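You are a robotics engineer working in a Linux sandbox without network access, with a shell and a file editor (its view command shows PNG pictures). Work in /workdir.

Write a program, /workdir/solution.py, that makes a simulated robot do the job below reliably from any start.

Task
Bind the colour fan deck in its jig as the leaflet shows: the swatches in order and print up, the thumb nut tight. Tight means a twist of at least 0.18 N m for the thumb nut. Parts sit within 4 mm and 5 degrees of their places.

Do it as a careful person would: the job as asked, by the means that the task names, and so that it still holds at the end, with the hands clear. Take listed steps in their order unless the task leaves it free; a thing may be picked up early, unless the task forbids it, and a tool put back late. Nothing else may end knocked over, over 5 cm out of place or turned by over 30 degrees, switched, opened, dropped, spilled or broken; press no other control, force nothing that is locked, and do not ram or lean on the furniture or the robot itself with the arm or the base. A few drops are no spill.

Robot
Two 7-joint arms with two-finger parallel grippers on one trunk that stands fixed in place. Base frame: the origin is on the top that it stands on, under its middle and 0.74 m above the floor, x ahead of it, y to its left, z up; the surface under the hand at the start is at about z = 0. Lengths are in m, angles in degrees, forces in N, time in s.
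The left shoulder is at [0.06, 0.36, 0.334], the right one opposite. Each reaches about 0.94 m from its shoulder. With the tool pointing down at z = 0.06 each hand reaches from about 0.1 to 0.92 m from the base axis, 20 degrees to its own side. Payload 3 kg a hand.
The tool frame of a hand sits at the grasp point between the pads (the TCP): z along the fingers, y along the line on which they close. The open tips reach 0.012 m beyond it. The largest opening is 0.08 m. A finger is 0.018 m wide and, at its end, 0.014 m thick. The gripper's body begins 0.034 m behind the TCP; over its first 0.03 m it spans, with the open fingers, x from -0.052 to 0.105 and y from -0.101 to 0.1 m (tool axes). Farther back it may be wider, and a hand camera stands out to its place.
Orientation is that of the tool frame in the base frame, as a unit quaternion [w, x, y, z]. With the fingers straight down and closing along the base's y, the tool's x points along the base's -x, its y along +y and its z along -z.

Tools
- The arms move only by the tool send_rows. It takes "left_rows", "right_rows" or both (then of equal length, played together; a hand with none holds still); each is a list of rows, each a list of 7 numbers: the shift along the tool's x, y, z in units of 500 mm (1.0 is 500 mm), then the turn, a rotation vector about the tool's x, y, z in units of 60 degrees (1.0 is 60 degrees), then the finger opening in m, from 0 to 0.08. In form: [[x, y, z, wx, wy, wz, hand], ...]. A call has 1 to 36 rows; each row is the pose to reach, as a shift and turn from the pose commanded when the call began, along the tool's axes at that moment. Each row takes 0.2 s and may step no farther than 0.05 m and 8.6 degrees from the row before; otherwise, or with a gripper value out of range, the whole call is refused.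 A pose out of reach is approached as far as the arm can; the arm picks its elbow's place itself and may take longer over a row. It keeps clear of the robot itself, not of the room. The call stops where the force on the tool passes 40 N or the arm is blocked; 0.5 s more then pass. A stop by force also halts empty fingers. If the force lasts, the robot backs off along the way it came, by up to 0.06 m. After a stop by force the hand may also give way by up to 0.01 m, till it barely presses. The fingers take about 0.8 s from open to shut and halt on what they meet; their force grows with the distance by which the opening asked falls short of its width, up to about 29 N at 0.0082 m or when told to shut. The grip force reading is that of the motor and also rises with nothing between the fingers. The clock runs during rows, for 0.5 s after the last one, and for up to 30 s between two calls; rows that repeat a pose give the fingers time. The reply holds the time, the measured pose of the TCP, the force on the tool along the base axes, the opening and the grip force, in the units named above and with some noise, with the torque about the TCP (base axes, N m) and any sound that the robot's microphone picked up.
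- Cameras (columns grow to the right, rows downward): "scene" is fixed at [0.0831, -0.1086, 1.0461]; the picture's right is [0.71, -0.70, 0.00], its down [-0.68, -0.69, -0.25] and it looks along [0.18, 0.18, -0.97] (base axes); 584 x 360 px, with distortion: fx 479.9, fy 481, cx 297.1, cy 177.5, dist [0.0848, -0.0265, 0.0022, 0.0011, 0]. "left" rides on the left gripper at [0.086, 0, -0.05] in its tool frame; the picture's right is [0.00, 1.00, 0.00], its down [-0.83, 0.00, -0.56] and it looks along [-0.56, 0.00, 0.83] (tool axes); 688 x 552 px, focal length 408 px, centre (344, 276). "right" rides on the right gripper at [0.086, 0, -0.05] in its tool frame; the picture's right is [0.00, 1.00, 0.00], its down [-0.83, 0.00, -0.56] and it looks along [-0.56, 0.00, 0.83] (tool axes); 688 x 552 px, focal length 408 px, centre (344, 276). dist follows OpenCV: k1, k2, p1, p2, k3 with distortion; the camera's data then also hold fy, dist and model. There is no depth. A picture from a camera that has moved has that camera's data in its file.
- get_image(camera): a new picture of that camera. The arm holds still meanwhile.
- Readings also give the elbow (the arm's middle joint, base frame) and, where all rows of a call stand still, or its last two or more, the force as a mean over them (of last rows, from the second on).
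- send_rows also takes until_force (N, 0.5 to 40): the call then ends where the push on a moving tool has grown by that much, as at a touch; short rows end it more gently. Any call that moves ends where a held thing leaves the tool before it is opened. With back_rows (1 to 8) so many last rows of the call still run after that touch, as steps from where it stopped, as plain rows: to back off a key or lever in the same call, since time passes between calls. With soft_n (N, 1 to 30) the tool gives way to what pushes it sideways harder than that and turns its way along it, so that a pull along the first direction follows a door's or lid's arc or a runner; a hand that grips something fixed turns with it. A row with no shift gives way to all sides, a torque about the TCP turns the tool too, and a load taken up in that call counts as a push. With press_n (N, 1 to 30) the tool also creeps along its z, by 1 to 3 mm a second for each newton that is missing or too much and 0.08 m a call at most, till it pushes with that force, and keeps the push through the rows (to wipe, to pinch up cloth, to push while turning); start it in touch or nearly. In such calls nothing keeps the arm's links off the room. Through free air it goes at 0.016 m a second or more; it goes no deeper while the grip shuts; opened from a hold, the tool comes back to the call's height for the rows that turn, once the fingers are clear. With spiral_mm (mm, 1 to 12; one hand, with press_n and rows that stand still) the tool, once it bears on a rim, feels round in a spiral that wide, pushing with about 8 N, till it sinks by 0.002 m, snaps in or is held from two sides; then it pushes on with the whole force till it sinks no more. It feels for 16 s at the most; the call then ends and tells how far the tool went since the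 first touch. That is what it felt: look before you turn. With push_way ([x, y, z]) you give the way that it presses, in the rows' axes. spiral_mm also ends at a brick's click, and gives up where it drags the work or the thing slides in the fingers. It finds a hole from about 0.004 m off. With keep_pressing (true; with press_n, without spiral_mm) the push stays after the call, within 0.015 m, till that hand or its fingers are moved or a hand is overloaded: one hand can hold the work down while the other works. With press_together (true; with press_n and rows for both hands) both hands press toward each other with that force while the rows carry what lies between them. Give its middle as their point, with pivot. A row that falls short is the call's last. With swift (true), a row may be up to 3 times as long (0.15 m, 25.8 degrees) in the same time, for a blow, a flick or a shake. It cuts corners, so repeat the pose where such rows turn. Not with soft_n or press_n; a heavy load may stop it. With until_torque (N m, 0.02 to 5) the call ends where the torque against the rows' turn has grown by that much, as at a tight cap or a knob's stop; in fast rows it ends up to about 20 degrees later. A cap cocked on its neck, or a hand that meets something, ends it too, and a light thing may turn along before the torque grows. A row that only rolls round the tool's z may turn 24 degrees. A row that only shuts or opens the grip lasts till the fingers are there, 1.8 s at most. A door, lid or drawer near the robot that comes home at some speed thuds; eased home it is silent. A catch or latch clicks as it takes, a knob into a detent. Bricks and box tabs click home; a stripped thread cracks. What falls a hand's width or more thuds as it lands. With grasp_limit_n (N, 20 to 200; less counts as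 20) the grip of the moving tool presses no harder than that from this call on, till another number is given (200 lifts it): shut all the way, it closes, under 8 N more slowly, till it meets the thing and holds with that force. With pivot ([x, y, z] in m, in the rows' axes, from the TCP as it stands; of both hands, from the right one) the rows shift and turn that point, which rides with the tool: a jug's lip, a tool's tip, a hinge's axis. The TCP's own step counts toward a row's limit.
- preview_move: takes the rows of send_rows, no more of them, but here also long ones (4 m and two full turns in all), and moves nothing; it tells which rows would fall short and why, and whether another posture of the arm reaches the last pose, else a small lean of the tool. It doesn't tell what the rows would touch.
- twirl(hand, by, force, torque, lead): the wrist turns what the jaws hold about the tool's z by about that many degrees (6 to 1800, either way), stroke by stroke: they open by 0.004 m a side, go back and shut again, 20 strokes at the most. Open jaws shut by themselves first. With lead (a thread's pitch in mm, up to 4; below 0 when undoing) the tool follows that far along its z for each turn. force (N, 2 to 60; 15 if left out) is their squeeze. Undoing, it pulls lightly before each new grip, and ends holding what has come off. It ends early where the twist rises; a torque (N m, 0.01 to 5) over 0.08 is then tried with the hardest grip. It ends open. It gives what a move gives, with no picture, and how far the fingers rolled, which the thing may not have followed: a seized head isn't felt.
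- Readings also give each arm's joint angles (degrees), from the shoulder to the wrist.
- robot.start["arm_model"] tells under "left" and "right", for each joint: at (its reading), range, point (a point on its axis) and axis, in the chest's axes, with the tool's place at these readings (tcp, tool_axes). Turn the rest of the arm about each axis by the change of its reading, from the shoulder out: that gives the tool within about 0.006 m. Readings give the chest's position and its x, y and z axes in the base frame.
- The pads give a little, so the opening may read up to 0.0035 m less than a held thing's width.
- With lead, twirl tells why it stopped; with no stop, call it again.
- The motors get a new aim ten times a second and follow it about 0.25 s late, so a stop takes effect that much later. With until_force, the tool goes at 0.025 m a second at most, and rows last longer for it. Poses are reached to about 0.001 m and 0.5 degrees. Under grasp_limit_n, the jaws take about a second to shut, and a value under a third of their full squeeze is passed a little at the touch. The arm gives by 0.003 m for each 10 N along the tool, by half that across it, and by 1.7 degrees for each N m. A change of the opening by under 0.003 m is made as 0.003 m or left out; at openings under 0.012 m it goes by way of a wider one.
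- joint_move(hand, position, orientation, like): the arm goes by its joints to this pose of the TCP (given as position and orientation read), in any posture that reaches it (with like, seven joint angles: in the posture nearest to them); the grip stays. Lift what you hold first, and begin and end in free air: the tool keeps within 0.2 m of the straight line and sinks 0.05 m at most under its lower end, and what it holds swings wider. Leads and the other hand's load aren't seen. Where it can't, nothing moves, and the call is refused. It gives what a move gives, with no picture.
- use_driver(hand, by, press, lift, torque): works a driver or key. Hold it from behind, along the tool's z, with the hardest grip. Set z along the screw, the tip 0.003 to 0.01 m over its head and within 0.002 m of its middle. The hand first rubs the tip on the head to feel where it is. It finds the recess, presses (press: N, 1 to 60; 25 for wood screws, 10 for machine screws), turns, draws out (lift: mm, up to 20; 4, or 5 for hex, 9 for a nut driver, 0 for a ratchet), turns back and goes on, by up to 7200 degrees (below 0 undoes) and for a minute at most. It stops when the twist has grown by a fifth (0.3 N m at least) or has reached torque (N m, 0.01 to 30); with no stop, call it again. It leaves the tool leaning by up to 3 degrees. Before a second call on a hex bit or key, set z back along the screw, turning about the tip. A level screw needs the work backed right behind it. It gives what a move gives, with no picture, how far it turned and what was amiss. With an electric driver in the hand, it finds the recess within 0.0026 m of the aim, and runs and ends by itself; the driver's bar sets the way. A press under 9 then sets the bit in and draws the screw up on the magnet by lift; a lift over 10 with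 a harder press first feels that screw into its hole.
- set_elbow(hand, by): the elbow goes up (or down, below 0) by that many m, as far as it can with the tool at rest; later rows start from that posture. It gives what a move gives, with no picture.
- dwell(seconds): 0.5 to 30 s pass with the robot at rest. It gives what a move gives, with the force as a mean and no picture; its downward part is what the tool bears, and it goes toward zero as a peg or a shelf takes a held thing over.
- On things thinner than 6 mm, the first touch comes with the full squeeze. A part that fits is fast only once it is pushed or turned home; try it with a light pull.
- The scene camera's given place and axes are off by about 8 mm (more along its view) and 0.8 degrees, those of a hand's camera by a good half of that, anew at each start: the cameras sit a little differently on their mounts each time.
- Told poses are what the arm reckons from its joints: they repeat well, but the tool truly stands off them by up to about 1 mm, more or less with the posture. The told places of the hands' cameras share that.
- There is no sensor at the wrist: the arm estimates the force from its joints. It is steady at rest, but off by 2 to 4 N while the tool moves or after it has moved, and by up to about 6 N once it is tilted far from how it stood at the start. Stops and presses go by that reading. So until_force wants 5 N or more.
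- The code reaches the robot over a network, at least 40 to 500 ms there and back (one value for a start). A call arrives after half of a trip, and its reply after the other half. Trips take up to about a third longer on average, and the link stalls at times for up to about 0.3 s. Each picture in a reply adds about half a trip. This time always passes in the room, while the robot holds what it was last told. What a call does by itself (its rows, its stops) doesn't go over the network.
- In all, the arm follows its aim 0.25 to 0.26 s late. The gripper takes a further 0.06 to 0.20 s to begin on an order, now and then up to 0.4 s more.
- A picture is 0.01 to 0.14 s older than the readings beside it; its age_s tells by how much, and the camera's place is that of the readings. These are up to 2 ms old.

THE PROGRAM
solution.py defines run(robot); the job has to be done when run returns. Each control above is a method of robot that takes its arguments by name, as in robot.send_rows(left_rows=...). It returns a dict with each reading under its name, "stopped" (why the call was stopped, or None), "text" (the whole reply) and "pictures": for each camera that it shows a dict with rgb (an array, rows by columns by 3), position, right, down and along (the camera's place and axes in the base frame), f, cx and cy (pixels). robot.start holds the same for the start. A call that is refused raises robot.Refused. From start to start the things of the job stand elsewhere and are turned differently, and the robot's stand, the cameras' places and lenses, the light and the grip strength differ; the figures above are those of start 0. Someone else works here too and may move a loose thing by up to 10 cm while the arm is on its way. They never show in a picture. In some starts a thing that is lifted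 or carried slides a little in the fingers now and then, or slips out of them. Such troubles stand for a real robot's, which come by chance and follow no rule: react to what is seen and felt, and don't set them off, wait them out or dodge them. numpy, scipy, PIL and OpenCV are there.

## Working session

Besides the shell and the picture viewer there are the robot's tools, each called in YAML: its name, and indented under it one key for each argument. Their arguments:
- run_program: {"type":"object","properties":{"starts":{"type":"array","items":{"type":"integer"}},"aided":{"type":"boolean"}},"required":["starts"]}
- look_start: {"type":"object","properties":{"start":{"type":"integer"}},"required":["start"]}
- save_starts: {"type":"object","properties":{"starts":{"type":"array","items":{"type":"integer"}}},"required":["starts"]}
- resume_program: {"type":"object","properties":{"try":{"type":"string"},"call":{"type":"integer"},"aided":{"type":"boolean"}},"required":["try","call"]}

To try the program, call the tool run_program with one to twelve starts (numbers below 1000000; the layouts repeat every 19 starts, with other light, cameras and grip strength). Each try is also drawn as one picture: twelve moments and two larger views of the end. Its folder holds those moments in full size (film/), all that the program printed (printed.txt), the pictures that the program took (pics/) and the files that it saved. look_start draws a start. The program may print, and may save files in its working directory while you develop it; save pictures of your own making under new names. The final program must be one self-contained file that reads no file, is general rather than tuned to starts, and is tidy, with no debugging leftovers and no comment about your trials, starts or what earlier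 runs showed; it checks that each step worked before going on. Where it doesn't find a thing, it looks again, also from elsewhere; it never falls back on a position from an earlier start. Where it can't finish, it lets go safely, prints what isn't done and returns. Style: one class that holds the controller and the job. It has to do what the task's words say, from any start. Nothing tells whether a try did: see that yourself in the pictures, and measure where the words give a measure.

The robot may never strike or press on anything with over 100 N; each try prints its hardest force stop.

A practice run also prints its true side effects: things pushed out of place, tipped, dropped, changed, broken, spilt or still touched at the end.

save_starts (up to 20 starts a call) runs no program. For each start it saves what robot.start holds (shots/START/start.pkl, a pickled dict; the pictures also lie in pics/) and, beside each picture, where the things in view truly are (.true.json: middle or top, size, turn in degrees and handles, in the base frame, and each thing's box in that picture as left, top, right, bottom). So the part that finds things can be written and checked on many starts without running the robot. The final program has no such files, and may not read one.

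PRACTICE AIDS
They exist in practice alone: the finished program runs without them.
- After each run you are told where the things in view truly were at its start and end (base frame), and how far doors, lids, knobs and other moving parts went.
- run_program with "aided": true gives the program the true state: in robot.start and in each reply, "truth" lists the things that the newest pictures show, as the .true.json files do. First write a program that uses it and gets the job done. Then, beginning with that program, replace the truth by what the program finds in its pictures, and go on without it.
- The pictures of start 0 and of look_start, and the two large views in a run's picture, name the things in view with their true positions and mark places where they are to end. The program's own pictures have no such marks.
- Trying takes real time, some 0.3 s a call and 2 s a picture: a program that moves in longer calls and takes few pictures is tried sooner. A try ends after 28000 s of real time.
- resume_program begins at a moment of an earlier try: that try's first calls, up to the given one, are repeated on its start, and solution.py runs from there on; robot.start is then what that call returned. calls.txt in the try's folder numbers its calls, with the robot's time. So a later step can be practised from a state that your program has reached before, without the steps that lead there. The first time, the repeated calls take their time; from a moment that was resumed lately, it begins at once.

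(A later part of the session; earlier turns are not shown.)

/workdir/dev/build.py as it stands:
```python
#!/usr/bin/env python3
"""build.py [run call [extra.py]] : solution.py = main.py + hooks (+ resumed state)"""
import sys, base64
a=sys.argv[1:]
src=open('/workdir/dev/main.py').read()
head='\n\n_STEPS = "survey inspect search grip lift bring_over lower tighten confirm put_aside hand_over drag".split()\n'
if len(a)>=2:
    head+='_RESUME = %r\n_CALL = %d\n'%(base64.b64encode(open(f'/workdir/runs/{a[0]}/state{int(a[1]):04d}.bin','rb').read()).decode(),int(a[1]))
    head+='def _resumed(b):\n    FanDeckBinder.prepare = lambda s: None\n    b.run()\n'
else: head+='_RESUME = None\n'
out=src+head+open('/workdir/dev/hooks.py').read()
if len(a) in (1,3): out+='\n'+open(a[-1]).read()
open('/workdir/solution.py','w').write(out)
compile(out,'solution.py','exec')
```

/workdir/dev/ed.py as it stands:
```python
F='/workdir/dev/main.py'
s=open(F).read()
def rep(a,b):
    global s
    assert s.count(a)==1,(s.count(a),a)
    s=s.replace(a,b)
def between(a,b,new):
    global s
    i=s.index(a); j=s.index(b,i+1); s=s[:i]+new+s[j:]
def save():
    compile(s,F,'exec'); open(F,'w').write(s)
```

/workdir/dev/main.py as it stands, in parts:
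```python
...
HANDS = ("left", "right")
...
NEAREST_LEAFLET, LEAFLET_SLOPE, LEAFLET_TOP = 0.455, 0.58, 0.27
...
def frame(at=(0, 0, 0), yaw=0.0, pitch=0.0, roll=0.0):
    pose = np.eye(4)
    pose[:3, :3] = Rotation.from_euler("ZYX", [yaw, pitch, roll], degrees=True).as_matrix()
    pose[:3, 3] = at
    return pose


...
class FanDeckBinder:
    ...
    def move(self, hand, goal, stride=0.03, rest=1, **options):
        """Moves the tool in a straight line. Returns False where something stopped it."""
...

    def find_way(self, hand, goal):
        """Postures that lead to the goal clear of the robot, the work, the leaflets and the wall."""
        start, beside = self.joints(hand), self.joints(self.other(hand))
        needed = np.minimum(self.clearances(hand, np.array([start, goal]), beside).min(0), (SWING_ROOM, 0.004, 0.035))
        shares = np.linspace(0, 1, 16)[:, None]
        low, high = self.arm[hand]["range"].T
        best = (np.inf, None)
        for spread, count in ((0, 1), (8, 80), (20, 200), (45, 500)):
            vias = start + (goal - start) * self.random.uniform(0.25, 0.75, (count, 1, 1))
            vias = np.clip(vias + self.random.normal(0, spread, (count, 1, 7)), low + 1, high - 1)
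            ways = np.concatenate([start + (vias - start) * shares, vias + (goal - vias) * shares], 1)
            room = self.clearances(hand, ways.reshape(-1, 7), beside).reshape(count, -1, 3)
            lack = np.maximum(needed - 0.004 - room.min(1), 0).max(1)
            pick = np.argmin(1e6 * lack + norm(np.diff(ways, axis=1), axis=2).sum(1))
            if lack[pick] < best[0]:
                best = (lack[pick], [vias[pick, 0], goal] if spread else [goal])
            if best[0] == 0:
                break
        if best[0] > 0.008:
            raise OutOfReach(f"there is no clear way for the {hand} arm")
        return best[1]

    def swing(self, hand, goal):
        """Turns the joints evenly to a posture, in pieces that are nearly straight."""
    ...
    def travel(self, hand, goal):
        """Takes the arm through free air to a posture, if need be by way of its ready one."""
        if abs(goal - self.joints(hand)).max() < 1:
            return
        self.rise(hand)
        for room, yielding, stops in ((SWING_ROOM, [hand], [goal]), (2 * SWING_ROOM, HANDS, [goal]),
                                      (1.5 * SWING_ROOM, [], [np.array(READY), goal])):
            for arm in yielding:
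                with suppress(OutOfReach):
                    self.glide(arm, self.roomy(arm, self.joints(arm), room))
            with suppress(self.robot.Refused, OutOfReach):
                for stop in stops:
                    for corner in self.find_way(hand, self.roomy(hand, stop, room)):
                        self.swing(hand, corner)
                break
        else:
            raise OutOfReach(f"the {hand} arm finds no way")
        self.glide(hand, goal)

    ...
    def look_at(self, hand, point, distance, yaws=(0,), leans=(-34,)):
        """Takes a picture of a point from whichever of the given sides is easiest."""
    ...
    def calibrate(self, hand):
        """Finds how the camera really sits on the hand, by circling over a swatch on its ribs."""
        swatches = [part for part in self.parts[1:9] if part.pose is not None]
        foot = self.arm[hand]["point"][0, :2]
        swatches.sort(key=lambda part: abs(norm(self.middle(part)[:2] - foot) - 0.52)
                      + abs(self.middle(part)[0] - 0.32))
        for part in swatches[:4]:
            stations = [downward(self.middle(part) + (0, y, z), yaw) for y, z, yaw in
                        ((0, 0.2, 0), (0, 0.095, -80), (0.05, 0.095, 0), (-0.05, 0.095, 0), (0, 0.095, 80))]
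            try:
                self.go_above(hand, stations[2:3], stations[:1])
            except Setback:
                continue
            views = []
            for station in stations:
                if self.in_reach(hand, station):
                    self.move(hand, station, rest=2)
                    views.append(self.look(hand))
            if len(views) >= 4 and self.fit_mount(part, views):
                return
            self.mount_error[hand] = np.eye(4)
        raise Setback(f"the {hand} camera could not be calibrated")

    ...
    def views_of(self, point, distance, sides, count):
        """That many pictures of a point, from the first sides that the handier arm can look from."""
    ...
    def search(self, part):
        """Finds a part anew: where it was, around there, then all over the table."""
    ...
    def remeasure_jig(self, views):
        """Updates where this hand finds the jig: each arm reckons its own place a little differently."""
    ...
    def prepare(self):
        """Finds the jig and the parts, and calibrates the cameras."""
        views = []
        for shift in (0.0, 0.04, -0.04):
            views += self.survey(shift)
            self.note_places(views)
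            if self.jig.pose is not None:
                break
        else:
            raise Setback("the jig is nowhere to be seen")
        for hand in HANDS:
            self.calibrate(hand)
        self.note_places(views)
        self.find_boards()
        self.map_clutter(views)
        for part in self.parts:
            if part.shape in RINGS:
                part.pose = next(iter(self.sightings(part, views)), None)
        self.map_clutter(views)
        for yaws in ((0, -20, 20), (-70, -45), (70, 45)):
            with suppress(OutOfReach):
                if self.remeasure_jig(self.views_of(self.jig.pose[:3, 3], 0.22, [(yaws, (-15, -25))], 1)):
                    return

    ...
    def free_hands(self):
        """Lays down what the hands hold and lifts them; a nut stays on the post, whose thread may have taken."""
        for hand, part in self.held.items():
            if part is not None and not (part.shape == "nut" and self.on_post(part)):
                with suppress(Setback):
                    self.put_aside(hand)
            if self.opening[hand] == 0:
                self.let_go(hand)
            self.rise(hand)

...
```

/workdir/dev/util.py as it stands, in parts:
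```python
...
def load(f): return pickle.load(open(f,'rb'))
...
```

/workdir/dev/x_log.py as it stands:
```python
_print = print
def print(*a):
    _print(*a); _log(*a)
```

```bash
cd /workdir; cat runs/039_start58/log.txt | cut -c1-330; cat runs/039_start58/calls.txt | cut -c1-400; ls runs/039_start58 runs/039_start58/film; for s in 59 64 74; do grep -A1 " twirl " runs/039_start$s/log.txt | cut -c1-420; done
```

```text
 - survey call 0
   #1 1s joint l  at [650.4 225.2 402.8] F [-1.9, -1.0, 0.5] op 0.0800 g 0 STOP stopped (left hand): the force on the tool passed its limit at 50 N (the readings are from after the stop); th 
      POSTURE differs [ 13.  12.   0.  14.  -1. -17.   6.] [-3. -7.  3. 88. -1. 86. 10.]
   #2 4s send_ l  at [646.4 203.2 369.3] F [0.2, -1.1, 1.5] op 0.0800 g 0  
SETBACK in survey the left arm was stopped on its way
Stopped: the left arm was stopped on its way. Not done: back cover, purple swatch, blue swatch, teal swatch, green swatch, yellow swatch, orange swatch, red swatch, pink swatch, front cover, spacer collar, thumb nut
   #3 6s joint l  at [588.2 381.2 635.5] F [-0.2, -0.8, 1.1] op 0.0800 g 0  
   #4 7s joint l  at [362.4 469.6 834.6] F [-0.1, 0.3, 1.8] op 0.0800 g 0  
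   #5 9s joint r  at [ 504.8 -406.7  586.5] F [-1.8, 1.8, -1.5] op 0.0800 g 0  
   #6 11s joint r  at [ 361.9 -470.5  834.8] F [-0.4, 1.0, -0.3] op 0.0800 g 0  
END calls 6 clock 11.1 real 4 cpu 0
1 1.2 s joint_move
2 3.8 s send_rows
3 5.8 s joint_move
4 7.3 s joint_move
5 9.2 s joint_move
6 11.1 s joint_move
runs/039_start58:
calls.txt
film
film.png
log.txt
pics
printed.txt
solution.py

runs/039_start58/film:
00_0s.png
01_0s.png
02_6s.png
03_6s.png
04_6s.png
05_6s.png
06_11s.png
07_11s.png
08_11s.png
09_11s.png
10_11s.png
11_11s.png
   #597 1097s twirl r {'by': 1080, 'force': 20, 'torque': 0.3, 'lead': 1.25} at [286.2 371.3  84.5] F [-1.3, 0.3, -0.6] op 0.0386 g 0  
      TEXT fingers rolled: 971.0 / strokes: 6 [0.03, -0.23, -0.03]
--
   #600 1161s twirl r {'by': 1080, 'force': 20, 'torque': 0.3, 'lead': 1.25} at [287.  370.9  81.2] F [-1.3, 0.7, 0.7] op 0.0386 g 0  
      TEXT fingers rolled: 900.0 / strokes: 6 [-0.01, -0.32, -0.02]
--
   #603 1179s twirl r {'by': 30, 'force': 60, 'torque': 0.25, 'lead': 1.25} at [285.8 371.3  82. ] F [-1.7, 0.3, 0.6] op 0.0380 g 0  
      TEXT fingers rolled: 30.0 / strokes: 1 [0.02, -0.37, -0.08]
   #604 1223s twirl r {'by': 540, 'force': 20, 'torque': 0.3, 'lead': 1.25} at [287.6 370.5  80.2] F [-2.5, 0.2, -0.7] op 0.0416 g 0 STOP the twist at the wrist rose to the torque asked for 
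      TEXT fingers rolled: 304.0 / strokes: 5 / stopped: the twist at the wrist rose to the torque asked for [0.01, -0.35, -0.03]
--
   #607 1238s twirl r {'by': 30, 'force': 60, 'torque': 0.25, 'lead': 1.25} at [287.9 369.3  79.9] F [-2.5, 0.5, 0.9] op 0.0386 g 0 STOP the twist at the wrist rose to the torque asked for 
      TEXT fingers rolled: 2.0 / strokes: 2 / stopped: the twist at the wrist rose to the torque asked for [-0.03, -0.21, 0.04]
   #608 1251s twirl r {'by': 60, 'force': 60, 'torque': 0.38, 'lead': 1.25} at [288.  369.2  79.9] F [-2.4, 0.9, -0.8] op 0.0386 g 0 STOP the twist at the wrist rose to the torque asked for 
      TEXT fingers rolled: 2.0 / strokes: 2 / stopped: the twist at the wrist rose to the torque asked for [-0.08, -0.34, 0.0]
   #475 848s twirl l {'by': 1080, 'force': 20, 'torque': 0.3, 'lead': 1.25} at [286.9 -79.1  85.7] F [0.4, 0.5, 0.6] op 0.0416 g 0  
      TEXT fingers rolled: 1080.0 / strokes: 7 [-0.11, 0.02, 0.19]
--
   #478 913s twirl l {'by': 1080, 'force': 20, 'torque': 0.3, 'lead': 1.25} at [286.3 -78.7  82.8] F [-0.6, 0.5, 0.4] op 0.0386 g 0  
      TEXT fingers rolled: 1000.0 / strokes: 7 [-0.04, -0.12, 0.19]
--
   #481 928s twirl l {'by': 30, 'force': 60, 'torque': 0.25, 'lead': 1.25} at [286.1 -80.5  80.9] F [-0.7, 0.3, -0.7] op 0.0380 g 0  
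      TEXT fingers rolled: 30.0 / strokes: 1 [-0.03, -0.04, 0.15]
   #482 951s twirl l {'by': 335, 'force': 20, 'torque': 0.3, 'lead': 1.25} at [286.2 -79.4  81.7] F [-0.3, -0.1, 0.5] op 0.0412 g 0 STOP the twist at the wrist rose to the torque asked for 
      TEXT fingers rolled: 98.0 / strokes: 3 / stopped: the twist at the wrist rose to the torque asked for [-0.03, -0.07, 0.21]
--
   #485 966s twirl l {'by': 30, 'force': 60, 'torque': 0.25, 'lead': 1.25} at [286.7 -79.4  79.9] F [-0.6, -0.1, 0.2] op 0.0395 g 0 STOP the twist at the wrist rose to the torque asked for 
      TEXT fingers rolled: 2.0 / strokes: 2 / stopped: the twist at the wrist rose to the torque asked for [-0.12, -0.01, 0.12]
   #486 979s twirl l {'by': 60, 'force': 60, 'torque': 0.38, 'lead': 1.25} at [286.3 -78.4  80.1] F [-1.0, 0.8, -0.4] op 0.0386 g 0 STOP the twist at the wrist rose to the torque asked for 
      TEXT fingers rolled: 2.0 / strokes: 2 / stopped: the twist at the wrist rose to the torque asked for [-0.08, -0.11, 0.23]
   #423 716s twirl r {'by': 1080, 'force': 20, 'torque': 0.3, 'lead': 1.25} at [ 287.1 -128.8   85.7] F [-0.7, -0.2, 0.2] op 0.0385 g 0  
      TEXT fingers rolled: 1020.0 / strokes: 7 [0.0, -0.01, 0.13]
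--
   #426 780s twirl r {'by': 1080, 'force': 20, 'torque': 0.3, 'lead': 1.25} at [ 287.8 -128.8   81.6] F [-0.1, 0.4, -0.2] op 0.0385 g 0  
      TEXT fingers rolled: 846.0 / strokes: 6 [-0.03, -0.09, 0.01]
--
   #429 795s twirl r {'by': 30, 'force': 60, 'torque': 0.25, 'lead': 1.25} at [ 285.7 -127.6   81.7] F [-0.3, -0.5, -0.2] op 0.0380 g 0  
      TEXT fingers rolled: 30.0 / strokes: 1 [0.13, -0.04, 0.12]
   #430 831s twirl r {'by': 480, 'force': 20, 'torque': 0.3, 'lead': 1.25} at [ 287.2 -128.9   80.9] F [0.0, -0.7, -0.1] op 0.0413 g 0 STOP the twist at the wrist rose to the torque asked for 
      TEXT fingers rolled: 311.0 / strokes: 4 / stopped: the twist at the wrist rose to the torque asked for [0.13, -0.03, 0.11]
--
   #433 846s twirl r {'by': 30, 'force': 60, 'torque': 0.25, 'lead': 1.25} at [ 286.  -130.2   80.7] F [-0.1, -0.9, -1.2] op 0.0385 g 0 STOP the twist at the wrist rose to the torque asked for 
      TEXT fingers rolled: 11.0 / strokes: 2 / stopped: the twist at the wrist rose to the torque asked for [0.11, 0.05, 0.0]
   #434 858s twirl r {'by': 60, 'force': 60, 'torque': 0.38, 'lead': 1.25} at [ 286.5 -130.5   80.4] F [-1.6, -0.4, -0.5] op 0.0385 g 0 STOP the twist at the wrist rose to the torque asked for 
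      TEXT fingers rolled: 2.0 / strokes: 2 / stopped: the twist at the wrist rose to the torque asked for [0.05, -0.15, 0.02]
```

View /workdir/runs/039_start58/film.png

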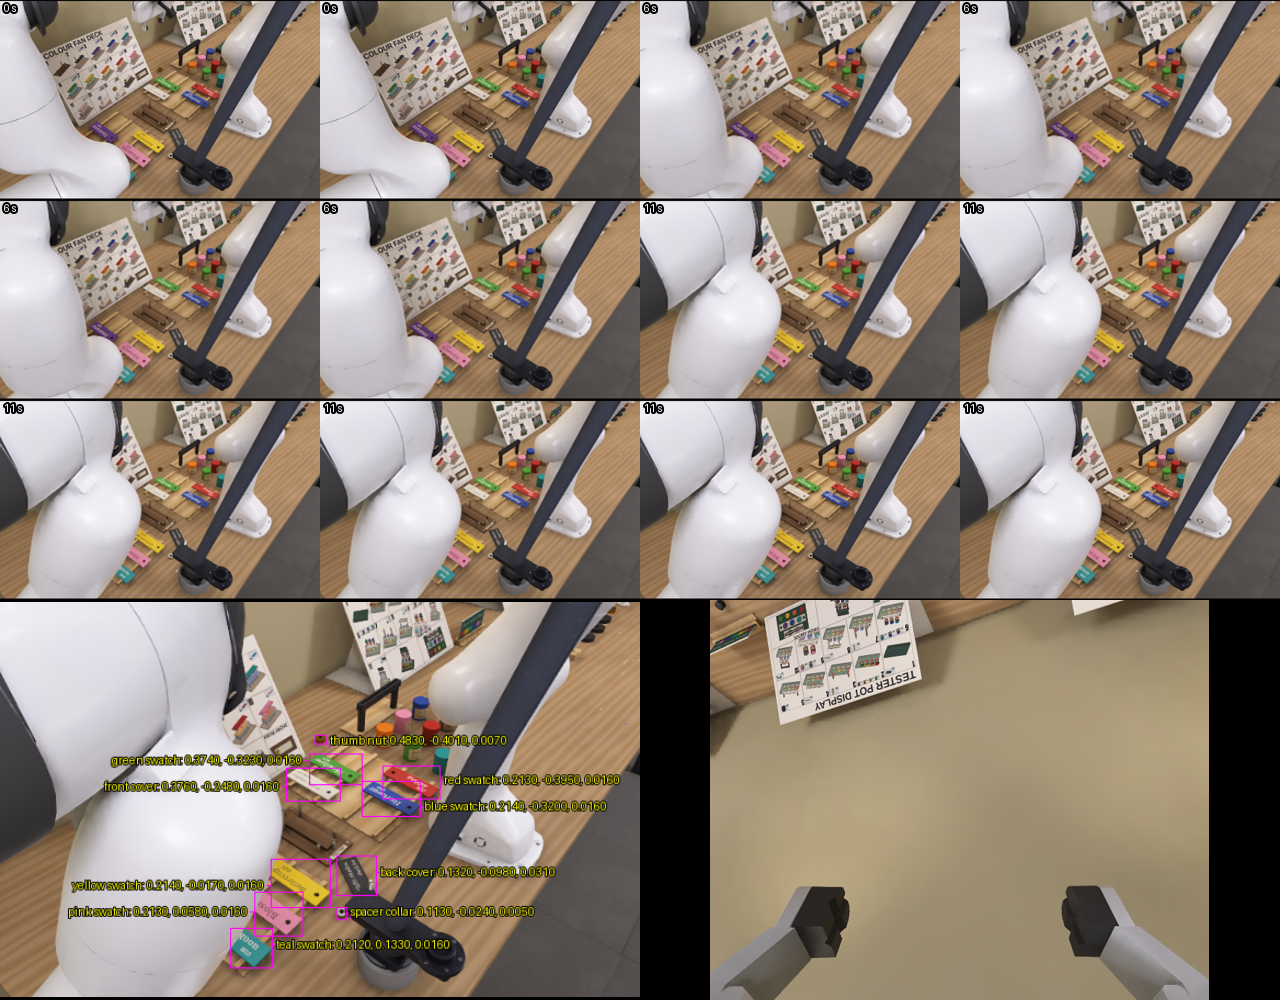

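save_starts:
  starts: [58,77,96,115,134,153,172,191]

```text
shots/58: start.pkl, pics/000_scene.true.json, pics/000_right.true.json, pics/000_left.true.json
shots/77: start.pkl, pics/000_scene.true.json, pics/000_right.true.json, pics/000_left.true.json
shots/96: start.pkl, pics/000_scene.true.json, pics/000_right.true.json, pics/000_left.true.json
shots/115: start.pkl, pics/000_scene.true.json, pics/000_right.true.json, pics/000_left.true.json
shots/134: start.pkl, pics/000_scene.true.json, pics/000_right.true.json, pics/000_left.true.json
shots/153: start.pkl, pics/000_scene.true.json, pics/000_right.true.json, pics/000_left.true.json
shots/172: start.pkl, pics/000_scene.true.json, pics/000_right.true.json, pics/000_left.true.json
shots/191: start.pkl, pics/000_scene.true.json, pics/000_right.true.json, pics/000_left.true.json
```

```bash
cd /workdir/dev; python3 - <<'E'
import pickle,os,numpy as np
for s in sorted(map(int,os.listdir('../shots'))):
    d=pickle.load(open(f'../shots/{s}/start.pkl','rb'))
    print(s,s%19,d['left_position'],np.round(d['left_orientation'],2),d['right_position'],np.round(d['right_orientation'],2))
E
```

```text
0 0 [0.5696, 0.3424, 0.2635] [0. 0. 1. 0.] [0.622, -0.1366, 0.3638] [0. 0. 1. 0.]
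1 1 [0.475, 0.0994, 0.3588] [0. 0. 1. 0.] [0.461, -0.2547, 0.338] [0. 0. 1. 0.]
2 2 [0.36, 0.5108, 0.312] [0. 0. 1. 0.] [0.5247, 0.0219, 0.2781] [0. 0. 1. 0.]
3 3 [0.5511, 0.0977, 0.2634] [0. 0. 1. 0.] [0.5281, -0.3533, 0.3514] [ 0. -0.  1. -0.]
4 4 [0.4707, 0.3208, 0.2912] [0. 0. 1. 0.] [0.4805, -0.0696, 0.3555] [0. 0. 1. 0.]
5 5 [0.5245, 0.1497, 0.3222] [0. 0. 1. 0.] [0.5846, -0.3087, 0.2766] [0. 0. 1. 0.]
6 6 [0.5507, 0.4196, 0.3084] [0. 0. 1. 0.] [0.6432, -0.0607, 0.3169] [0. 0. 1. 0.]
7 7 [0.5151, 0.2007, 0.2673] [0. 0. 1. 0.] [0.6291, -0.1899, 0.2986] [ 0. -0.  1.  0.]
8 8 [0.4181, 0.5252, 0.2776] [ 0. -0.  1.  0.] [0.5425, 0.0633, 0.3191] [0. 0. 1. 0.]
9 9 [0.6613, 0.18, 0.3069] [ 0.  0.  1. -0.] [0.5162, -0.3046, 0.2656] [ 0. -0.  1.  0.]
10 10 [0.6392, 0.1343, 0.3462] [0. 0. 1. 0.] [0.5025, -0.2725, 0.2704] [0. 0. 1. 0.]
11 11 [0.5512, 0.2386, 0.2822] [0. 0. 1. 0.] [0.664, -0.1838, 0.31] [0. 0. 1. 0.]
12 12 [0.5903, 0.2965, 0.2665] [0. 0. 1. 0.] [0.5729, -0.2428, 0.3435] [0. 0. 1. 0.]
13 13 [0.4668, 0.3513, 0.2901] [0. 0. 1. 0.] [0.6041, -0.0918, 0.2699] [-0. -0.  1. -0.]
14 14 [0.5036, 0.4292, 0.3081] [0. 0. 1. 0.] [0.6046, -0.0366, 0.3129] [ 0. -0.  1.  0.]
15 15 [0.4791, 0.4707, 0.3299] [0. 0. 1. 0.] [0.6003, 0.0102, 0.3008] [0. 0. 1. 0.]
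16 16 [0.5498, 0.171, 0.3473] [0. 0. 1. 0.] [0.47, -0.3035, 0.3206] [-0.  0.  1.  0.]
17 17 [0.6445, 0.2621, 0.3211] [0. 0. 1. 0.] [0.5226, -0.2838, 0.2887] [0. 0. 1. 0.]
18 18 [0.5482, 0.3183, 0.307] [0. 0. 1. 0.] [0.59, -0.199, 0.3137] [0. 0. 1. 0.]
19 0 [0.4598, 0.3341, 0.3483] [0. 0. 1. 0.] [0.5969, -0.1581, 0.3025] [0. 0. 1. 0.]
58 1 [0.64, 0.1671, 0.3139] [0. 0. 1. 0.] [0.4461, -0.3143, 0.2928] [0. 0. 1. 0.]
77 1 [0.5856, 0.1484, 0.3512] [0. 0. 1. 0.] [0.57, -0.3076, 0.3725] [ 0. -0.  1.  0.]
96 1 [0.6145, 0.1454, 0.3301] [0. 0. 1. 0.] [0.5574, -0.372, 0.2891] [0. 0. 1. 0.]
115 1 [0.5524, 0.0916, 0.3186] [ 0. -0.  1.  0.] [0.5213, -0.3614, 0.2741] [0. 0. 1. 0.]
134 1 [0.5971, 0.1837, 0.2636] [0. 0. 1. 0.] [0.5587, -0.3814, 0.272] [0. 0. 1. 0.]
153 1 [0.5803, 0.2018, 0.3423] [0. 0. 1. 0.] [0.4974, -0.3717, 0.3681] [-0. -0.  1. -0.]
172 1 [0.602, 0.1588, 0.3526] [ 0. -0.  1.  0.] [0.5185, -0.3666, 0.3186] [-0. -0.  1.  0.]
191 1 [0.5843, 0.1792, 0.3127] [0. 0. 1. 0.] [0.5796, -0.3215, 0.2997] [0. 0. 1. 0.]
```

```bash
cd /workdir/dev; python3 - <<'E'
from ed import *
rep('''    def find_way(self, hand, goal):''','''    def draw_back(self, hand):
        """Takes a hand straight up and away from the wall, so that the arm has room to swing."""
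        for shift in ((-0.003, 0, 0.03), (min(NEAREST_LEAFLET - self.aim[hand][0, 3], 0), 0, 0.01)):
            self.move(hand, frame(shift) @ self.aim[hand], 0.015)

    def find_way(self, hand, goal):''')
rep('''        views = []
        for shift in (0.0, 0.04, -0.04):''','''        for hand in HANDS:
            self.draw_back(hand)
        views = []
        for shift in (0.0, 0.04, -0.04):''')
rep('''            with suppress(OutOfReach):
                views.append(self.look_at(hand, np.array([x - shift''','''            with suppress(Setback):
                views.append(self.look_at(hand, np.array([x - shift''')
rep('''            with suppress(OutOfReach):
                if self.remeasure_jig(self.views_of(''','''            with suppress(Setback):
                if self.remeasure_jig(self.views_of(''')
save()
E
cat x_sweep.py; echo ------; cat x_torque.py; echo -----; tail -150 ../runs/037_start26/log.txt | grep -v "^   #" | cut -c1-200 | tail -80
```

```text
def _resumed(b):
    import re
    nut = b.parts[-1]
    at = np.array([0.1573, -0.2608, 0.0142])
    b.park("right")
    hi = [downward((0.25, -0.17, 0.16), 45)]
    b.go_above("left", hi, hi)
    out = []
    def ask(hand, *poses):
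        rows = [[*b.row(hand, p).tolist(), 0.035] for p in poses]
        return b.robot.preview_move(**{hand + "_rows": rows})["text"]
    b.set_fingers("left", 0.035)
    base = np.array([0.06, -0.36, 0.0142])
    t0 = _time.time()
    for az in (45, 10, 80):
        u = np.array([np.cos(np.radians(az)), np.sin(np.radians(az)), 0])
        for dy in (0, 30, 60, 90, 120, 150, 180) if az == 45 else (0, 90, 180):
            for lean in (-60, -45, -30, -15, 0, 10, 20, 30):
                yaw = az - dy
                a, c = downward(base + 0.3 * u, yaw, lean), downward(base + 0.08 * u, yaw, lean)
                txt = ask("left", raised(a, 0.1), a, c)
                out.append((az, yaw, lean, txt))
                _log("SW", az, dy, lean, re.findall(r"row (\d): ([^;]*); short by ([\d.]+)", txt), "%.0f" % (_time.time() - t0))
    _pk.dump(out, open("sweep.pkl", "wb"))
------
def _resumed(b):
    h = "left"
    b.reading = b.robot.start
    b.aim = {k: b.tool(k) for k in HANDS}
    b.opening[h] = b.reading[h + "_opening"]
    def note(tag):
        r = b.robot.dwell(seconds=0.6)
        b.robot.get_image(camera=h)
        _log("TQ", tag, "tool yaw %.1f" % yaw_of(b.tool(h)), "Tz", r[h + "_wrist_torque"][2], "nut", _T["thumb nut"]["yaw"], "cover", _T.get("front cover", {}).get("yaw"))
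    note("open")
    for step in (3, 3, -3, -3):
        b.move(h, b.aim[h] @ frame(yaw=step)); note("free %d" % step)
    b.set_fingers(h, 0)
    note("shut")
    for step in [3] * 16 + [-3] * 16:
        b.move(h, b.aim[h] @ frame(yaw=step)); note("step %d" % step)
    b.let_go(h)
-----
TQ open tool yaw -38.8 Tz -0.02 nut 162.0 cover -90.0
TQ free 3 tool yaw -41.9 Tz -0.04 nut 162.0 cover -90.0
TQ free 3 tool yaw -44.6 Tz 0.02 nut 162.0 cover -90.0
TQ free -3 tool yaw -41.9 Tz 0.0 nut 162.0 cover -90.0
TQ free -3 tool yaw -39.2 Tz 0.04 nut 162.0 cover -90.0
TQ shut tool yaw -38.6 Tz -0.01 nut 162.0 cover -90.0
TQ step 3 tool yaw -41.4 Tz 0.27 nut 161.0 cover -91.0
TQ step 3 tool yaw -44.3 Tz 0.27 nut 158.0 cover -91.0
TQ step 3 tool yaw -47.2 Tz 0.3 nut 156.0 cover -91.0
TQ step 3 tool yaw -50.1 Tz 0.19 nut 153.0 cover -91.0
TQ step 3 tool yaw -53.1 Tz 0.24 nut 150.0 cover -91.0
TQ step 3 tool yaw -56.1 Tz 0.4 nut 147.0 cover -91.0
TQ step 3 tool yaw -58.9 Tz 0.39 nut 145.0 cover -91.0
TQ step 3 tool yaw -61.8 Tz 0.31 nut 142.0 cover -91.0
TQ step 3 tool yaw -65.1 Tz 0.2 nut 139.0 cover -91.0
TQ step 3 tool yaw -67.8 Tz 0.31 nut 136.0 cover -91.0
TQ step 3 tool yaw -70.9 Tz 0.38 nut 134.0 cover -91.0
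TQ step 3 tool yaw -74.0 Tz 0.41 nut 134.0 cover -91.0
TQ step 3 tool yaw -77.0 Tz 0.33 nut 133.0 cover -91.0
TQ step 3 tool yaw -80.2 Tz 0.47 nut 132.0 cover -91.0
TQ step 3 tool yaw -83.0 Tz 0.27 nut 132.0 cover -91.0
TQ step 3 tool yaw -86.4 Tz 0.28 nut 131.0 cover -91.0
TQ step -3 tool yaw -84.2 Tz -0.03 nut 132.0 cover -91.0
TQ step -3 tool yaw -80.9 Tz 0.03 nut 132.0 cover -91.0
TQ step -3 tool yaw -77.7 Tz 0.09 nut 132.0 cover -90.0
TQ step -3 tool yaw -74.7 Tz 0.01 nut 132.0 cover -91.0
TQ step -3 tool yaw -71.9 Tz -0.1 nut 132.0 cover -91.0
TQ step -3 tool yaw -69.5 Tz -0.08 nut 133.0 cover -90.0
TQ step -3 tool yaw -66.7 Tz -0.17 nut 135.0 cover -90.0
TQ step -3 tool yaw -63.8 Tz -0.23 nut 137.0 cover -90.0
TQ step -3 tool yaw -60.9 Tz -0.26 nut 140.0 cover -89.0
TQ step -3 tool yaw -57.6 Tz -0.15 nut 143.0 cover -89.0
TQ step -3 tool yaw -54.8 Tz -0.15 nut 146.0 cover -89.0
TQ step -3 tool yaw -51.6 Tz -0.12 nut 149.0 cover -89.0
TQ step -3 tool yaw -48.6 Tz -0.08 nut 152.0 cover -89.0
TQ step -3 tool yaw -45.3 Tz -0.11 nut 156.0 cover -89.0
TQ step -3 tool yaw -42.3 Tz -0.2 nut 159.0 cover -89.0
TQ step -3 tool yaw -39.3 Tz -0.06 nut 162.0 cover -89.0
END calls 493 clock 1151.1 real 288 cpu 1
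```

```bash
cd /workdir/dev; python3 - <<'E'
import re,os,pickle
for run in [r for r in sorted(os.listdir('../runs')) if r[:3] in('032','038','039')]:
    txt=open(f'../runs/{run}/log.txt').read()
    a=txt.find('== install thumb nut')
    if a<0: continue
    L=txt[a:].split('\n'); out=[]; tot=0
    i0=next((i for i,l in enumerate(L) if ' twirl ' in l),None)
    if i0 is None: continue
    i0=max(i for i,l in enumerate(L[:i0]) if re.search(r'#\d+ look',l))
    g=re.findall(r' g (\d+)',"\n".join(L[:i0]))[-1]
    for l in L[i0:]:
        m=re.search(r'#(\d+) look',l)
        if m:
            t=pickle.load(open(f'../runs/{run}/v{int(m[1]):04d}.pkl','rb'))[2]['thumb nut']; out.append('(%d z%.1f)'%(t['yaw'],t['centre'][2]*1000))
        m=re.search(r"twirl . \{'by': (\d+), 'force': (\d+), 'torque': ([\d.]+)",l)
        if m: out.append('%s/%s/%s'%m.groups())
        m=re.search(r'rolled: ([\d.-]+)',l)
        if m: tot+=float(m[1]); out[-1]+='=%d%s'%(float(m[1]),'!' if 'stopped' in l else '')
    print(run,'grip',g,'tot',tot,' '.join(out))
E
```

```text
032_start20 grip 30 tot 1252.0 (-14 z81.0) 1080/20/0.3=30! (-44 z81.0) 1080/20/0.3=181! (136 z80.0) 1080/20/0.3=162 (-18 z79.0) 1080/20/0.3=221! (127 z79.0) 1080/20/0.3=341 (168 z78.0) 1080/20/0.3=112! (54 z77.0) 1080/20/0.3=41! (13 z77.0) 1080/20/0.3=42! (-27 z77.0) 1080/20/0.3=41! (-69 z77.0) 1080/20/0.3=81! (-150 z77.0) (20 z104.0) (20 z104.0) (20 z104.0) (20 z104.0) (20 z104.0) (20 z104.0) (20 z104.0) (20 z104.0) (20 z104.0) (20 z104.0) (20 z104.0) (20 z104.0) (20 z104.0) (20 z104.0) (20 z104.0) (20 z104.0) (20 z104.0) (20 z104.0) (20 z104.0) (20 z104.0) (20 z104.0) (20 z104.0) (20 z104.0) (20 z104.0) (20 z104.0) (20 z104.0) (20 z104.0) (20 z104.0) (20 z104.0) (20 z104.0) (20 z104.0) (20 z104.0) (20 z104.0) (20 z104.0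) (20 z104.0) (20 z104.0) (20 z104.0) (20 z104.0) (20 z104.0) (20 z104.0) (20 z104.0) (20 z104.0) (20 z104.0) (20 z104.0) (20 z104.0) (20 z104.0) (20 z104.0) (20 z104.0) (20 z104.0) (20 z104.0) (20 z104.0) (20 z104.0) (20 z104.0) (20 z104.0) (20 z104.0) (20 z104.0) (20 z104.0) (20 z104.0) (20 z104.0) (20 z104.0) (20 z104.0) (20 z104.0) (20 z104.0) (20 z104.0) (20 z104.0) (20 z104.0) (20 z104.0) (20 z104.0) (20 z104.0) (20 z104.0) (20 z104.0) (20 z104.0) (20 z104.0) (20 z104.0) (20 z104.0) (20 z104.0) (20 z104.0) (20 z104.0) (20 z104.0) (20 z104.0) (20 z104.0) (20 z104.0) (20 z104.0) (20 z104.0) (20 z104.0) (20 z104.0) (20 z104.0) (20 z104.0) (20 z104.0) (20 z104.0) (20 z104.0) (20 z104.0) (20 z104.0) (20 z104.0) (20 z104.0) (20 z104.0) (20 z104.0) (20 z104.0) (20 z104.0) (20 z104.0) (20 z104.0) (20 z104.0) (20 z104.0) (20 z104.0) (20 z104.0) (20 z104.0) (20 z104.0) (20 z104.0) (20 z104.0) (20 z104.0) (20 z104.0) (20 z104.0) (20 z104.0) (20 z104.0) (20 z104.0) (20 z104.0) (20 z104.0) (20 z104.0) (20 z104.0) (20 z104.0) (20 z104.0) (20 z104.0) (20 z104.0) (20 z104.0) (20 z104.0) (20 z104.0) (20 z104.0) (20 z104.0) (20 z104.0) (20 z104.0) (20 z104.0) (20 z104.0) (20 z104.0) (20 z104.0) (20 z104.0) (20 z104.0) (20 z104.0) (20 z104.0) (20 z104.0) (20 z104.0) (20 z104.0) (20 z104.0) (20 z104.0) (20 z104.0) (20 z104.0) (20 z104.0) (20 z104.0) (20 z104.0) (20 z104.0) (20 z104.0) (20 z104.0) (20 z104.0) (20 z104.0) (20 z104.0) (20 z104.0) (20 z104.0) (20 z104.0) (20 z104.0) (20 z104.0) (20 z104.0) (20 z104.0) (20 z104.0) (20 z104.0) (20 z104.0) (20 z104.0) (20 z104.0) (20 z104.0) (20 z104.0) (20 z104.0) (20 z104.0) (20 z104.0) (20 z104.0) (20 z104.0) (20 z104.0) (20 z104.0) (20 z104.0) (20 z104.0) (20 z104.0) (20 z104.0) (20 z104.0) (20 z104.0) (20 z104.0) (20 z104.0) (20 z104.0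) (20 z104.0) (20 z104.0) (20 z104.0) (20 z104.0) (20 z104.0) (20 z104.0) (20 z104.0) (20 z104.0) (20 z104.0) (20 z104.0) (20 z104.0) (20 z104.0) (20 z104.0) (20 z104.0) (20 z104.0) (20 z104.0) (20 z104.0) (20 z104.0) (20 z104.0) (20 z104.0) (20 z104.0) (20 z104.0) (20 z104.0) (20 z104.0) (20 z104.0) (20 z104.0) (20 z104.0) (20 z104.0) (20 z104.0) (20 z104.0) (20 z104.0) (20 z104.0) (20 z104.0) (20 z104.0) (20 z104.0) (20 z104.0) (20 z104.0) (20 z104.0) (20 z104.0) (20 z104.0) (20 z104.0) (20 z104.0) (20 z104.0) (20 z104.0) (20 z104.0) (20 z104.0) (20 z104.0) (20 z104.0) (20 z104.0) (20 z104.0) (20 z104.0) (20 z104.0) (20 z104.0) (20 z104.0) (20 z104.0) (20 z104.0) (20 z104.0) (20 z104.0) (20 z104.0) (20 z104.0) (20 z104.0) (20 z104.0) (20 z104.0) (20 z104.0) (20 z104.0) (20 z104.0) (20 z104.0) (20 z104.0) (20 z104.0) (20 z104.0) (20 z104.0) (20 z104.0) (20 z104.0) (20 z104.0) (20 z104.0) (20 z104.0) (20 z104.0) (20 z104.0) (20 z104.0) (20 z104.0) (20 z104.0) (20 z104.0) (20 z104.0) (20 z104.0) (20 z104.0) (20 z104.0) (20 z104.0) (20 z104.0) (20 z104.0) (20 z104.0) (20 z104.0) (20 z104.0) (20 z104.0) (20 z104.0) (20 z104.0) (20 z104.0) (20 z104.0) (20 z104.0) (20 z104.0) (20 z104.0) (20 z104.0) (20 z104.0) (20 z104.0) (20 z104.0) (20 z104.0) (20 z104.0) (20 z104.0) (20 z104.0) (20 z104.0) (20 z104.0) (20 z104.0) (20 z104.0) (20 z104.0) (20 z104.0) (20 z104.0) (20 z104.0) (20 z104.0) (20 z104.0) (20 z104.0) (20 z104.0) (20 z104.0) (20 z104.0) (20 z104.0) (20 z104.0) (20 z104.0) (20 z104.0) (20 z104.0) (20 z104.0) (20 z104.0) (20 z104.0) (20 z104.0) (20 z104.0) (20 z104.0) (20 z104.0) (20 z104.0) (20 z104.0) (20 z104.0) (20 z104.0) (20 z104.0) (20 z104.0) (20 z104.0) (20 z104.0) (20 z104.0) (20 z104.0) (20 z104.0) (20 z104.0) (20 z104.0) (20 z104.0) (20 z104.0) (20 z104.0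) (20 z104.0) (20 z104.0) (20 z104.0) (20 z104.0) (20 z104.0) (20 z104.0) (20 z104.0) (20 z104.0)
032_start21 grip 0 tot 2228.0 (-92 z81.0) 1080/20/0.3=971 (20 z77.0) 1080/20/0.3=890 (-134 z74.0) 581/20/0.3=325! (-112 z73.0) 30/20/0.2=2! 40/20/0.3=40 (-112 z73.0)
032_start23 grip 0 tot 2234.0 (-114 z81.0) 1080/20/0.3=940 (28 z77.0) 1080/20/0.3=900 (-152 z74.0) 30/20/0.2=30 440/20/0.3=323! (-132 z73.0) 30/20/0.2=1! 40/20/0.3=40 (-132 z73.0)
032_start24 grip 35 tot 2234.0 (-117 z81.0) 1080/20/0.3=1080 (-118 z77.0) 1080/20/0.3=1010 (-49 z73.0) 30/20/0.2=30 248/20/0.3=73! (-138 z73.0) 30/20/0.2=1! 40/20/0.3=40 (-138 z73.0)
032_start27 grip 45 tot 2247.0 (-48 z81.0) 1080/20/0.3=990 (43 z77.0) 1080/20/0.3=900 (-137 z74.0) 30/20/0.2=30 340/20/0.3=286! (-70 z73.0) 30/20/0.2=1! 40/20/0.3=40 (-70 z73.0)
032_start33 grip 0 tot 2170.0 (134 z81.0) 1080/20/0.3=970 (-117 z77.0) 1080/20/0.3=890 (72 z74.0) 30/20/0.2=30 508/20/0.3=278! (116 z73.0) 30/20/0.2=1! 40/20/0.3=1! (112 z73.0)
032_start34 grip 21 tot 2174.0 (32 z82.0) 1080/20/0.3=990 (122 z77.0) 1080/20/0.3=900 (-59 z74.0) 30/20/0.2=30 240/20/0.3=240 (38 z73.0) 30/20/0.2=12! 40/20/0.3=2! (15 z73.0)
038_start38 grip 22 tot 2160.0 (173 z81.0) 1080/20/0.3=1080 (162 z77.0) 1080/20/0.3=1080 (161 z73.0) (147 z73.0)
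038_start41 grip 0 tot 2172.0 (-70 z81.0) 1080/20/0.3=1080 (-69 z77.0) 1080/20/0.3=990 (26 z74.0) 240/20/0.3=102! (-89 z73.0) (-116 z73.0)
038_start44 grip 0 tot 2177.0 (25 z81.0) 1080/20/0.3=1080 (27 z77.0) 1080/20/0.3=970 (136 z74.0) 309/20/0.3=127! (7 z73.0) (-27 z73.0)
038_start47 grip 0 tot 3242.0 (128 z81.0) 1080/20/0.3=1080 (126 z77.0) 1057/20/0.3=980 (-134 z74.0) 240/20/0.3=135! (113 z73.0) 240/20/0.3=59! (96 z73.0) 240/20/0.3=240 (96 z73.0) 240/20/0.3=63! (93 z73.0) 240/20/0.3=45! (91 z73.0) 240/20/0.3=240 (90 z73.0) 240/20/0.3=56! (89 z73.0) 240/20/0.3=49! (88 z73.0) (86 z73.0) (86 z73.0) (86 z73.0) (86 z73.0) (86 z73.0) (86 z73.0) 240/20/0.3=22! (86 z73.0) 240/20/0.3=53! (84 z73.0) 240/20/0.3=220! (82 z73.0) (80 z73.0)
038_start48 grip 0 tot 2199.0 (-123 z81.0) 1080/20/0.3=1080 (-123 z77.0) 1080/20/0.3=1010 (-53 z73.0) 240/20/0.3=21! (-141 z73.0) 240/20/0.3=49! (-163 z73.0) 240/20/0.3=38! (-177 z73.0) 240/20/0.3=1! (179 z73.0) (176 z73.0)
038_start49 grip 42 tot 2138.0 (-40 z81.0) 1080/20/0.3=1080 (-58 z77.0) 1080/20/0.3=1020 (1 z73.0) 240/20/0.3=38! (-57 z73.0) (-94 z73.0)
038_start50 grip 38 tot 2207.0 (7 z81.0) 1080/20/0.3=1080 (7 z77.0) 1080/20/0.3=1000 (86 z73.0) 240/20/0.3=127! (-14 z73.0) (-41 z73.0)
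038_start51 grip 21 tot 2237.0 (-101 z81.0) 1080/20/0.3=1080 (-83 z77.0) 1080/20/0.3=1000 (-5 z74.0) 376/20/0.3=128! (-120 z73.0) 276/20/0.3=2! (-128 z73.0) 240/20/0.3=1! (-129 z73.0) 240/20/0.3=1! (-130 z73.0) 240/20/0.3=1! (-131 z73.0) 240/20/0.3=1! (-132 z73.0) 240/20/0.3=1! (-134 z73.0) 240/20/0.3=0! (-135 z73.0) (-135 z73.0) (-135 z73.0) (-135 z73.0) (-135 z73.0) (-135 z73.0) (-135 z73.0) 240/20/0.3=22! (-135 z73.0) (-137 z73.0)
038_start54 grip 0 tot 2218.0 (-41 z81.0) 1080/20/0.3=1080 (-43 z77.0) 1080/20/0.3=990 (46 z73.0) 403/20/0.3=144! (-68 z73.0) 240/20/0.3=2! (-70 z73.0) 240/20/0.3=2! (-80 z73.0) (-93 z74.0)
038_start55 grip 21 tot 10260.0 (-38 z81.0) 1080/20/0.3=1030 (12 z77.0) 1080/20/0.3=900 (-169 z74.0) 526/20/0.3=202! (-61 z73.0) 300/20/0.3=2! (-64 z73.0) 278/20/0.3=64! (-66 z73.0) 326/20/0.3=1! (-68 z73.0) 296/20/0.3=1! (-69 z73.0) 379/20/0.3=134! (-71 z73.0) 296/20/0.3=1! (-73 z73.0) 304/20/0.3=1! (-74 z73.0) (-74 z73.0) (-74 z73.0) (-74 z73.0) (-74 z73.0) (-74 z73.0) (-74 z73.0) 240/20/0.3=2! (-75 z73.0) 240/20/0.3=240 (-76 z73.0) 240/20/0.3=106! (-77 z73.0) 240/20/0.3=240 (-79 z73.0) 240/20/0.3=240 (-80 z73.0) 240/20/0.3=2! (-81 z73.0) 319/20/0.3=49! (-82 z73.0) 350/20/0.3=1! (-84 z73.0) 378/20/0.3=43! (-85 z73.0) 387/20/0.3=1! (-86 z73.0) (-87 z73.0) (-87 z73.0) (-87 z73.0) (-87 z73.0) (-87 z73.0) (-87 z73.0) 240/20/0.3=18! (-87 z73.0) 240/20/0.3=240 (-89 z73.0) 240/20/0.3=22! (-90 z73.0) 240/20/0.3=1! (-91 z73.0) 240/20/0.3=43! (-92 z73.0) 246/20/0.3=49! (-93 z73.0) 240/20/0.3=2! (-93 z73.0) 240/20/0.3=49! (-94 z73.0) 296/20/0.3=1! (-94 z73.0) 365/20/0.3=133! (-95 z73.0) (-96 z73.0) (-96 z73.0) (-96 z73.0) (-96 z73.0) (-96 z73.0) (-96 z73.0) 240/20/0.3=53! (-96 z73.0) 240/20/0.3=1! (-97 z73.0) 240/20/0.3=1! (-97 z73.0) 240/20/0.3=1! (-98 z73.0) 240/20/0.3=240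 (-99 z73.0) 240/20/0.3=21! (-99 z73.0) 240/20/0.3=181! (-100 z73.0) 240/20/0.3=1! (-101 z73.0) 240/20/0.3=1! (-101 z73.0) 260/20/0.3=43! (-102 z73.0) (-102 z73.0) (-102 z73.0) (-102 z73.0) (-102 z73.0) (-102 z73.0) (-102 z73.0) 258/20/0.3=59! (-102 z73.0) 240/20/0.3=2! (-103 z73.0) 240/20/0.3=240 (-104 z73.0) 240/20/0.3=63! (-104 z73.0) 240/20/0.3=49! (-104 z73.0) 240/20/0.3=1! (-105 z73.0) 289/20/0.3=49! (-105 z73.0) 240/20/0.3=2! (-106 z73.0) 316/20/0.3=49! (-106 z73.0) 366/20/0.3=2! (-106 z73.0) (-107 z73.0) (-107 z73.0) (-107 z73.0) (-107 z73.0) (-107 z73.0) (-107 z73.0) 240/20/0.3=76! (-107 z73.0) 240/20/0.3=240 (-107 z73.0) 292/20/0.3=21! (-107 z73.0) 240/20/0.3=182! (-108 z73.0) 311/20/0.3=38! (-108 z73.0) 240/20/0.3=1! (-108 z73.0) 240/20/0.3=218! (-109 z73.0) 244/20/0.3=2! (-109 z73.0) 240/20/0.3=37! (-109 z73.0) 381/20/0.3=49! (-110 z73.0) (-110 z73.0) (-110 z73.0) (-110 z73.0) (-110 z73.0) (-110 z73.0) (-110 z73.0) 240/20/0.3=2! (-110 z73.0) 240/20/0.3=21! (-110 z73.0) 240/20/0.3=240 (-110 z73.0) 240/20/0.3=2! (-111 z73.0) 240/20/0.3=240 (-110 z73.0) 240/20/0.3=54! (-111 z73.0) 240/20/0.3=43! (-112 z73.0) 240/20/0.3=49! (-112 z73.0) 240/20/0.3=1! (-112 z73.0) 240/20/0.3=49! (-112 z73.0) (-112 z73.0) (-112 z73.0) (-112 z73.0) (-112 z73.0) (-112 z73.0) (-112 z73.0) 240/20/0.3=1! (-113 z73.0) 240/20/0.3=22! (-113 z73.0) 240/20/0.3=240 (-113 z73.0) 240/20/0.3=106! (-113 z73.0) 240/20/0.3=49! (-113 z73.0) 248/20/0.3=248 (-114 z73.0) 240/20/0.3=64! (-114 z73.0) 240/20/0.3=153! (-114 z73.0) 241/20/0.3=182! (-114 z73.0) 332/20/0.3=22! (-114 z73.0) (-114 z73.0) (-114 z73.0) (-114 z73.0) (-114 z73.0) (-114 z73.0) (-114 z73.0) 347/20/0.3=2! (-115 z73.0) 249/20/0.3=64! (-115 z73.0) 240/20/0.3=240 (-115 z73.0) 240/20/0.3=217! (-115 z73.0) 240/20/0.3=43! (-115 z73.0) 240/20/0.3=64!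 (-116 z73.0) 245/20/0.3=43! (-116 z73.0) 335/20/0.3=49! (-116 z73.0) 262/20/0.3=140! (-116 z73.0) 240/20/0.3=1! (-116 z73.0) (-117 z73.0) (-117 z73.0) (-117 z73.0) (-117 z73.0) (-117 z73.0) (-117 z73.0) 240/20/0.3=2! (-117 z73.0) 240/20/0.3=240 (-116 z73.0) 240/20/0.3=2! (-117 z73.0) 240/20/0.3=106! (-117 z73.0) 240/20/0.3=139! (-117 z73.0) 240/20/0.3=0! (-118 z73.0) 240/20/0.3=203! (-118 z73.0) 274/20/0.3=49! (-118 z73.0) 241/20/0.3=49! (-118 z73.0) 366/20/0.3=43! (-118 z73.0) (-118 z73.0) (-118 z73.0) (-118 z73.0) (-118 z73.0) (-118 z73.0) (-118 z73.0) 240/20/0.3=2! (-118 z73.0) 240/20/0.3=63! (-118 z73.0) 240/20/0.3=77! (-119 z73.0) 240/20/0.3=194! (-119 z73.0) 240/20/0.3=49! (-119 z73.0) 240/20/0.3=43! (-119 z73.0) 242/20/0.3=49! (-119 z73.0) 240/20/0.3=1! (-119 z73.0) 260/20/0.3=49! (-119 z73.0) 296/20/0.3=44! (-119 z73.0) (-120 z73.0) (-120 z73.0) (-120 z73.0) (-120 z73.0) (-120 z73.0) (-120 z73.0) 240/20/0.3=2! (-120 z73.0) 240/20/0.3=11! (-120 z73.0) 240/20/0.3=11! (-120 z73.0) 240/20/0.3=240 (-120 z73.0) 240/20/0.3=64! (-120 z73.0) 240/20/0.3=49! (-120 z73.0) 240/20/0.3=43! (-121 z73.0) 274/20/0.3=44! (-121 z73.0) (-120 z73.0)
038_start56 grip 32 tot 2654.0 (-159 z81.0) 1080/20/0.3=950 (-13 z77.0) 1080/20/0.3=900 (168 z74.0) 548/20/0.3=324! (-174 z73.0) 240/20/0.3=240 (168 z73.0) 240/20/0.3=240 (163 z73.0) (161 z73.0)
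039_start59 grip 24 tot 2209.0 (-159 z81.0) 1080/20/0.3=971 (-48 z77.0) 1080/20/0.3=900 (132 z74.0) 30/60/0.25=30 540/20/0.3=304! (179 z73.0) 30/60/0.25=2! 60/60/0.38=2! (173 z73.0)
039_start64 grip 29 tot 2212.0 (-7 z81.0) 1080/20/0.3=1080 (12 z77.0) 1080/20/0.3=1000 (91 z74.0) 30/60/0.25=30 335/20/0.3=98! (-22 z73.0) 30/60/0.25=2! 60/60/0.38=2! (-36 z73.0)
039_start74 grip 41 tot 2220.0 (177 z81.0) 1080/20/0.3=1020 (-123 z77.0) 1080/20/0.3=846 (111 z74.0) 30/60/0.25=30 480/20/0.3=311! (153 z73.0) 30/60/0.25=11! 60/60/0.38=2! (133 z73.0)
```

```bash
cd /workdir/dev; awk 'length>120{print FILENAME": "FNR": "length}' main.py; python3 - <<'E'
import re,ast
s=open('main.py').read(); t=ast.parse(s)
names=set()
for n in ast.walk(t):
    if isinstance(n,ast.FunctionDef): names.add(n.name)
    if isinstance(n,ast.Name) and isinstance(n.ctx,ast.Store) and n.id.isupper(): names.add(n.id)
    if isinstance(n,ast.Attribute) and isinstance(n.ctx,ast.Store): names.add(n.attr)
    if isinstance(n,ast.alias): names.add(n.asname or n.name)
print([n for n in names if len(re.findall(r'\b%s\b'%n,s))<2])
E
python3 -m pyflakes main.py 2>&1 | head -5; ./build.py x_log.py; du -sh ../runs; df -h /workdir | tail -1
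```

```text
['__init__']
python3.13: No module named pyflakes
6.6G	../runs
/dev/vda        252G  8.1G   74G  10% /
```

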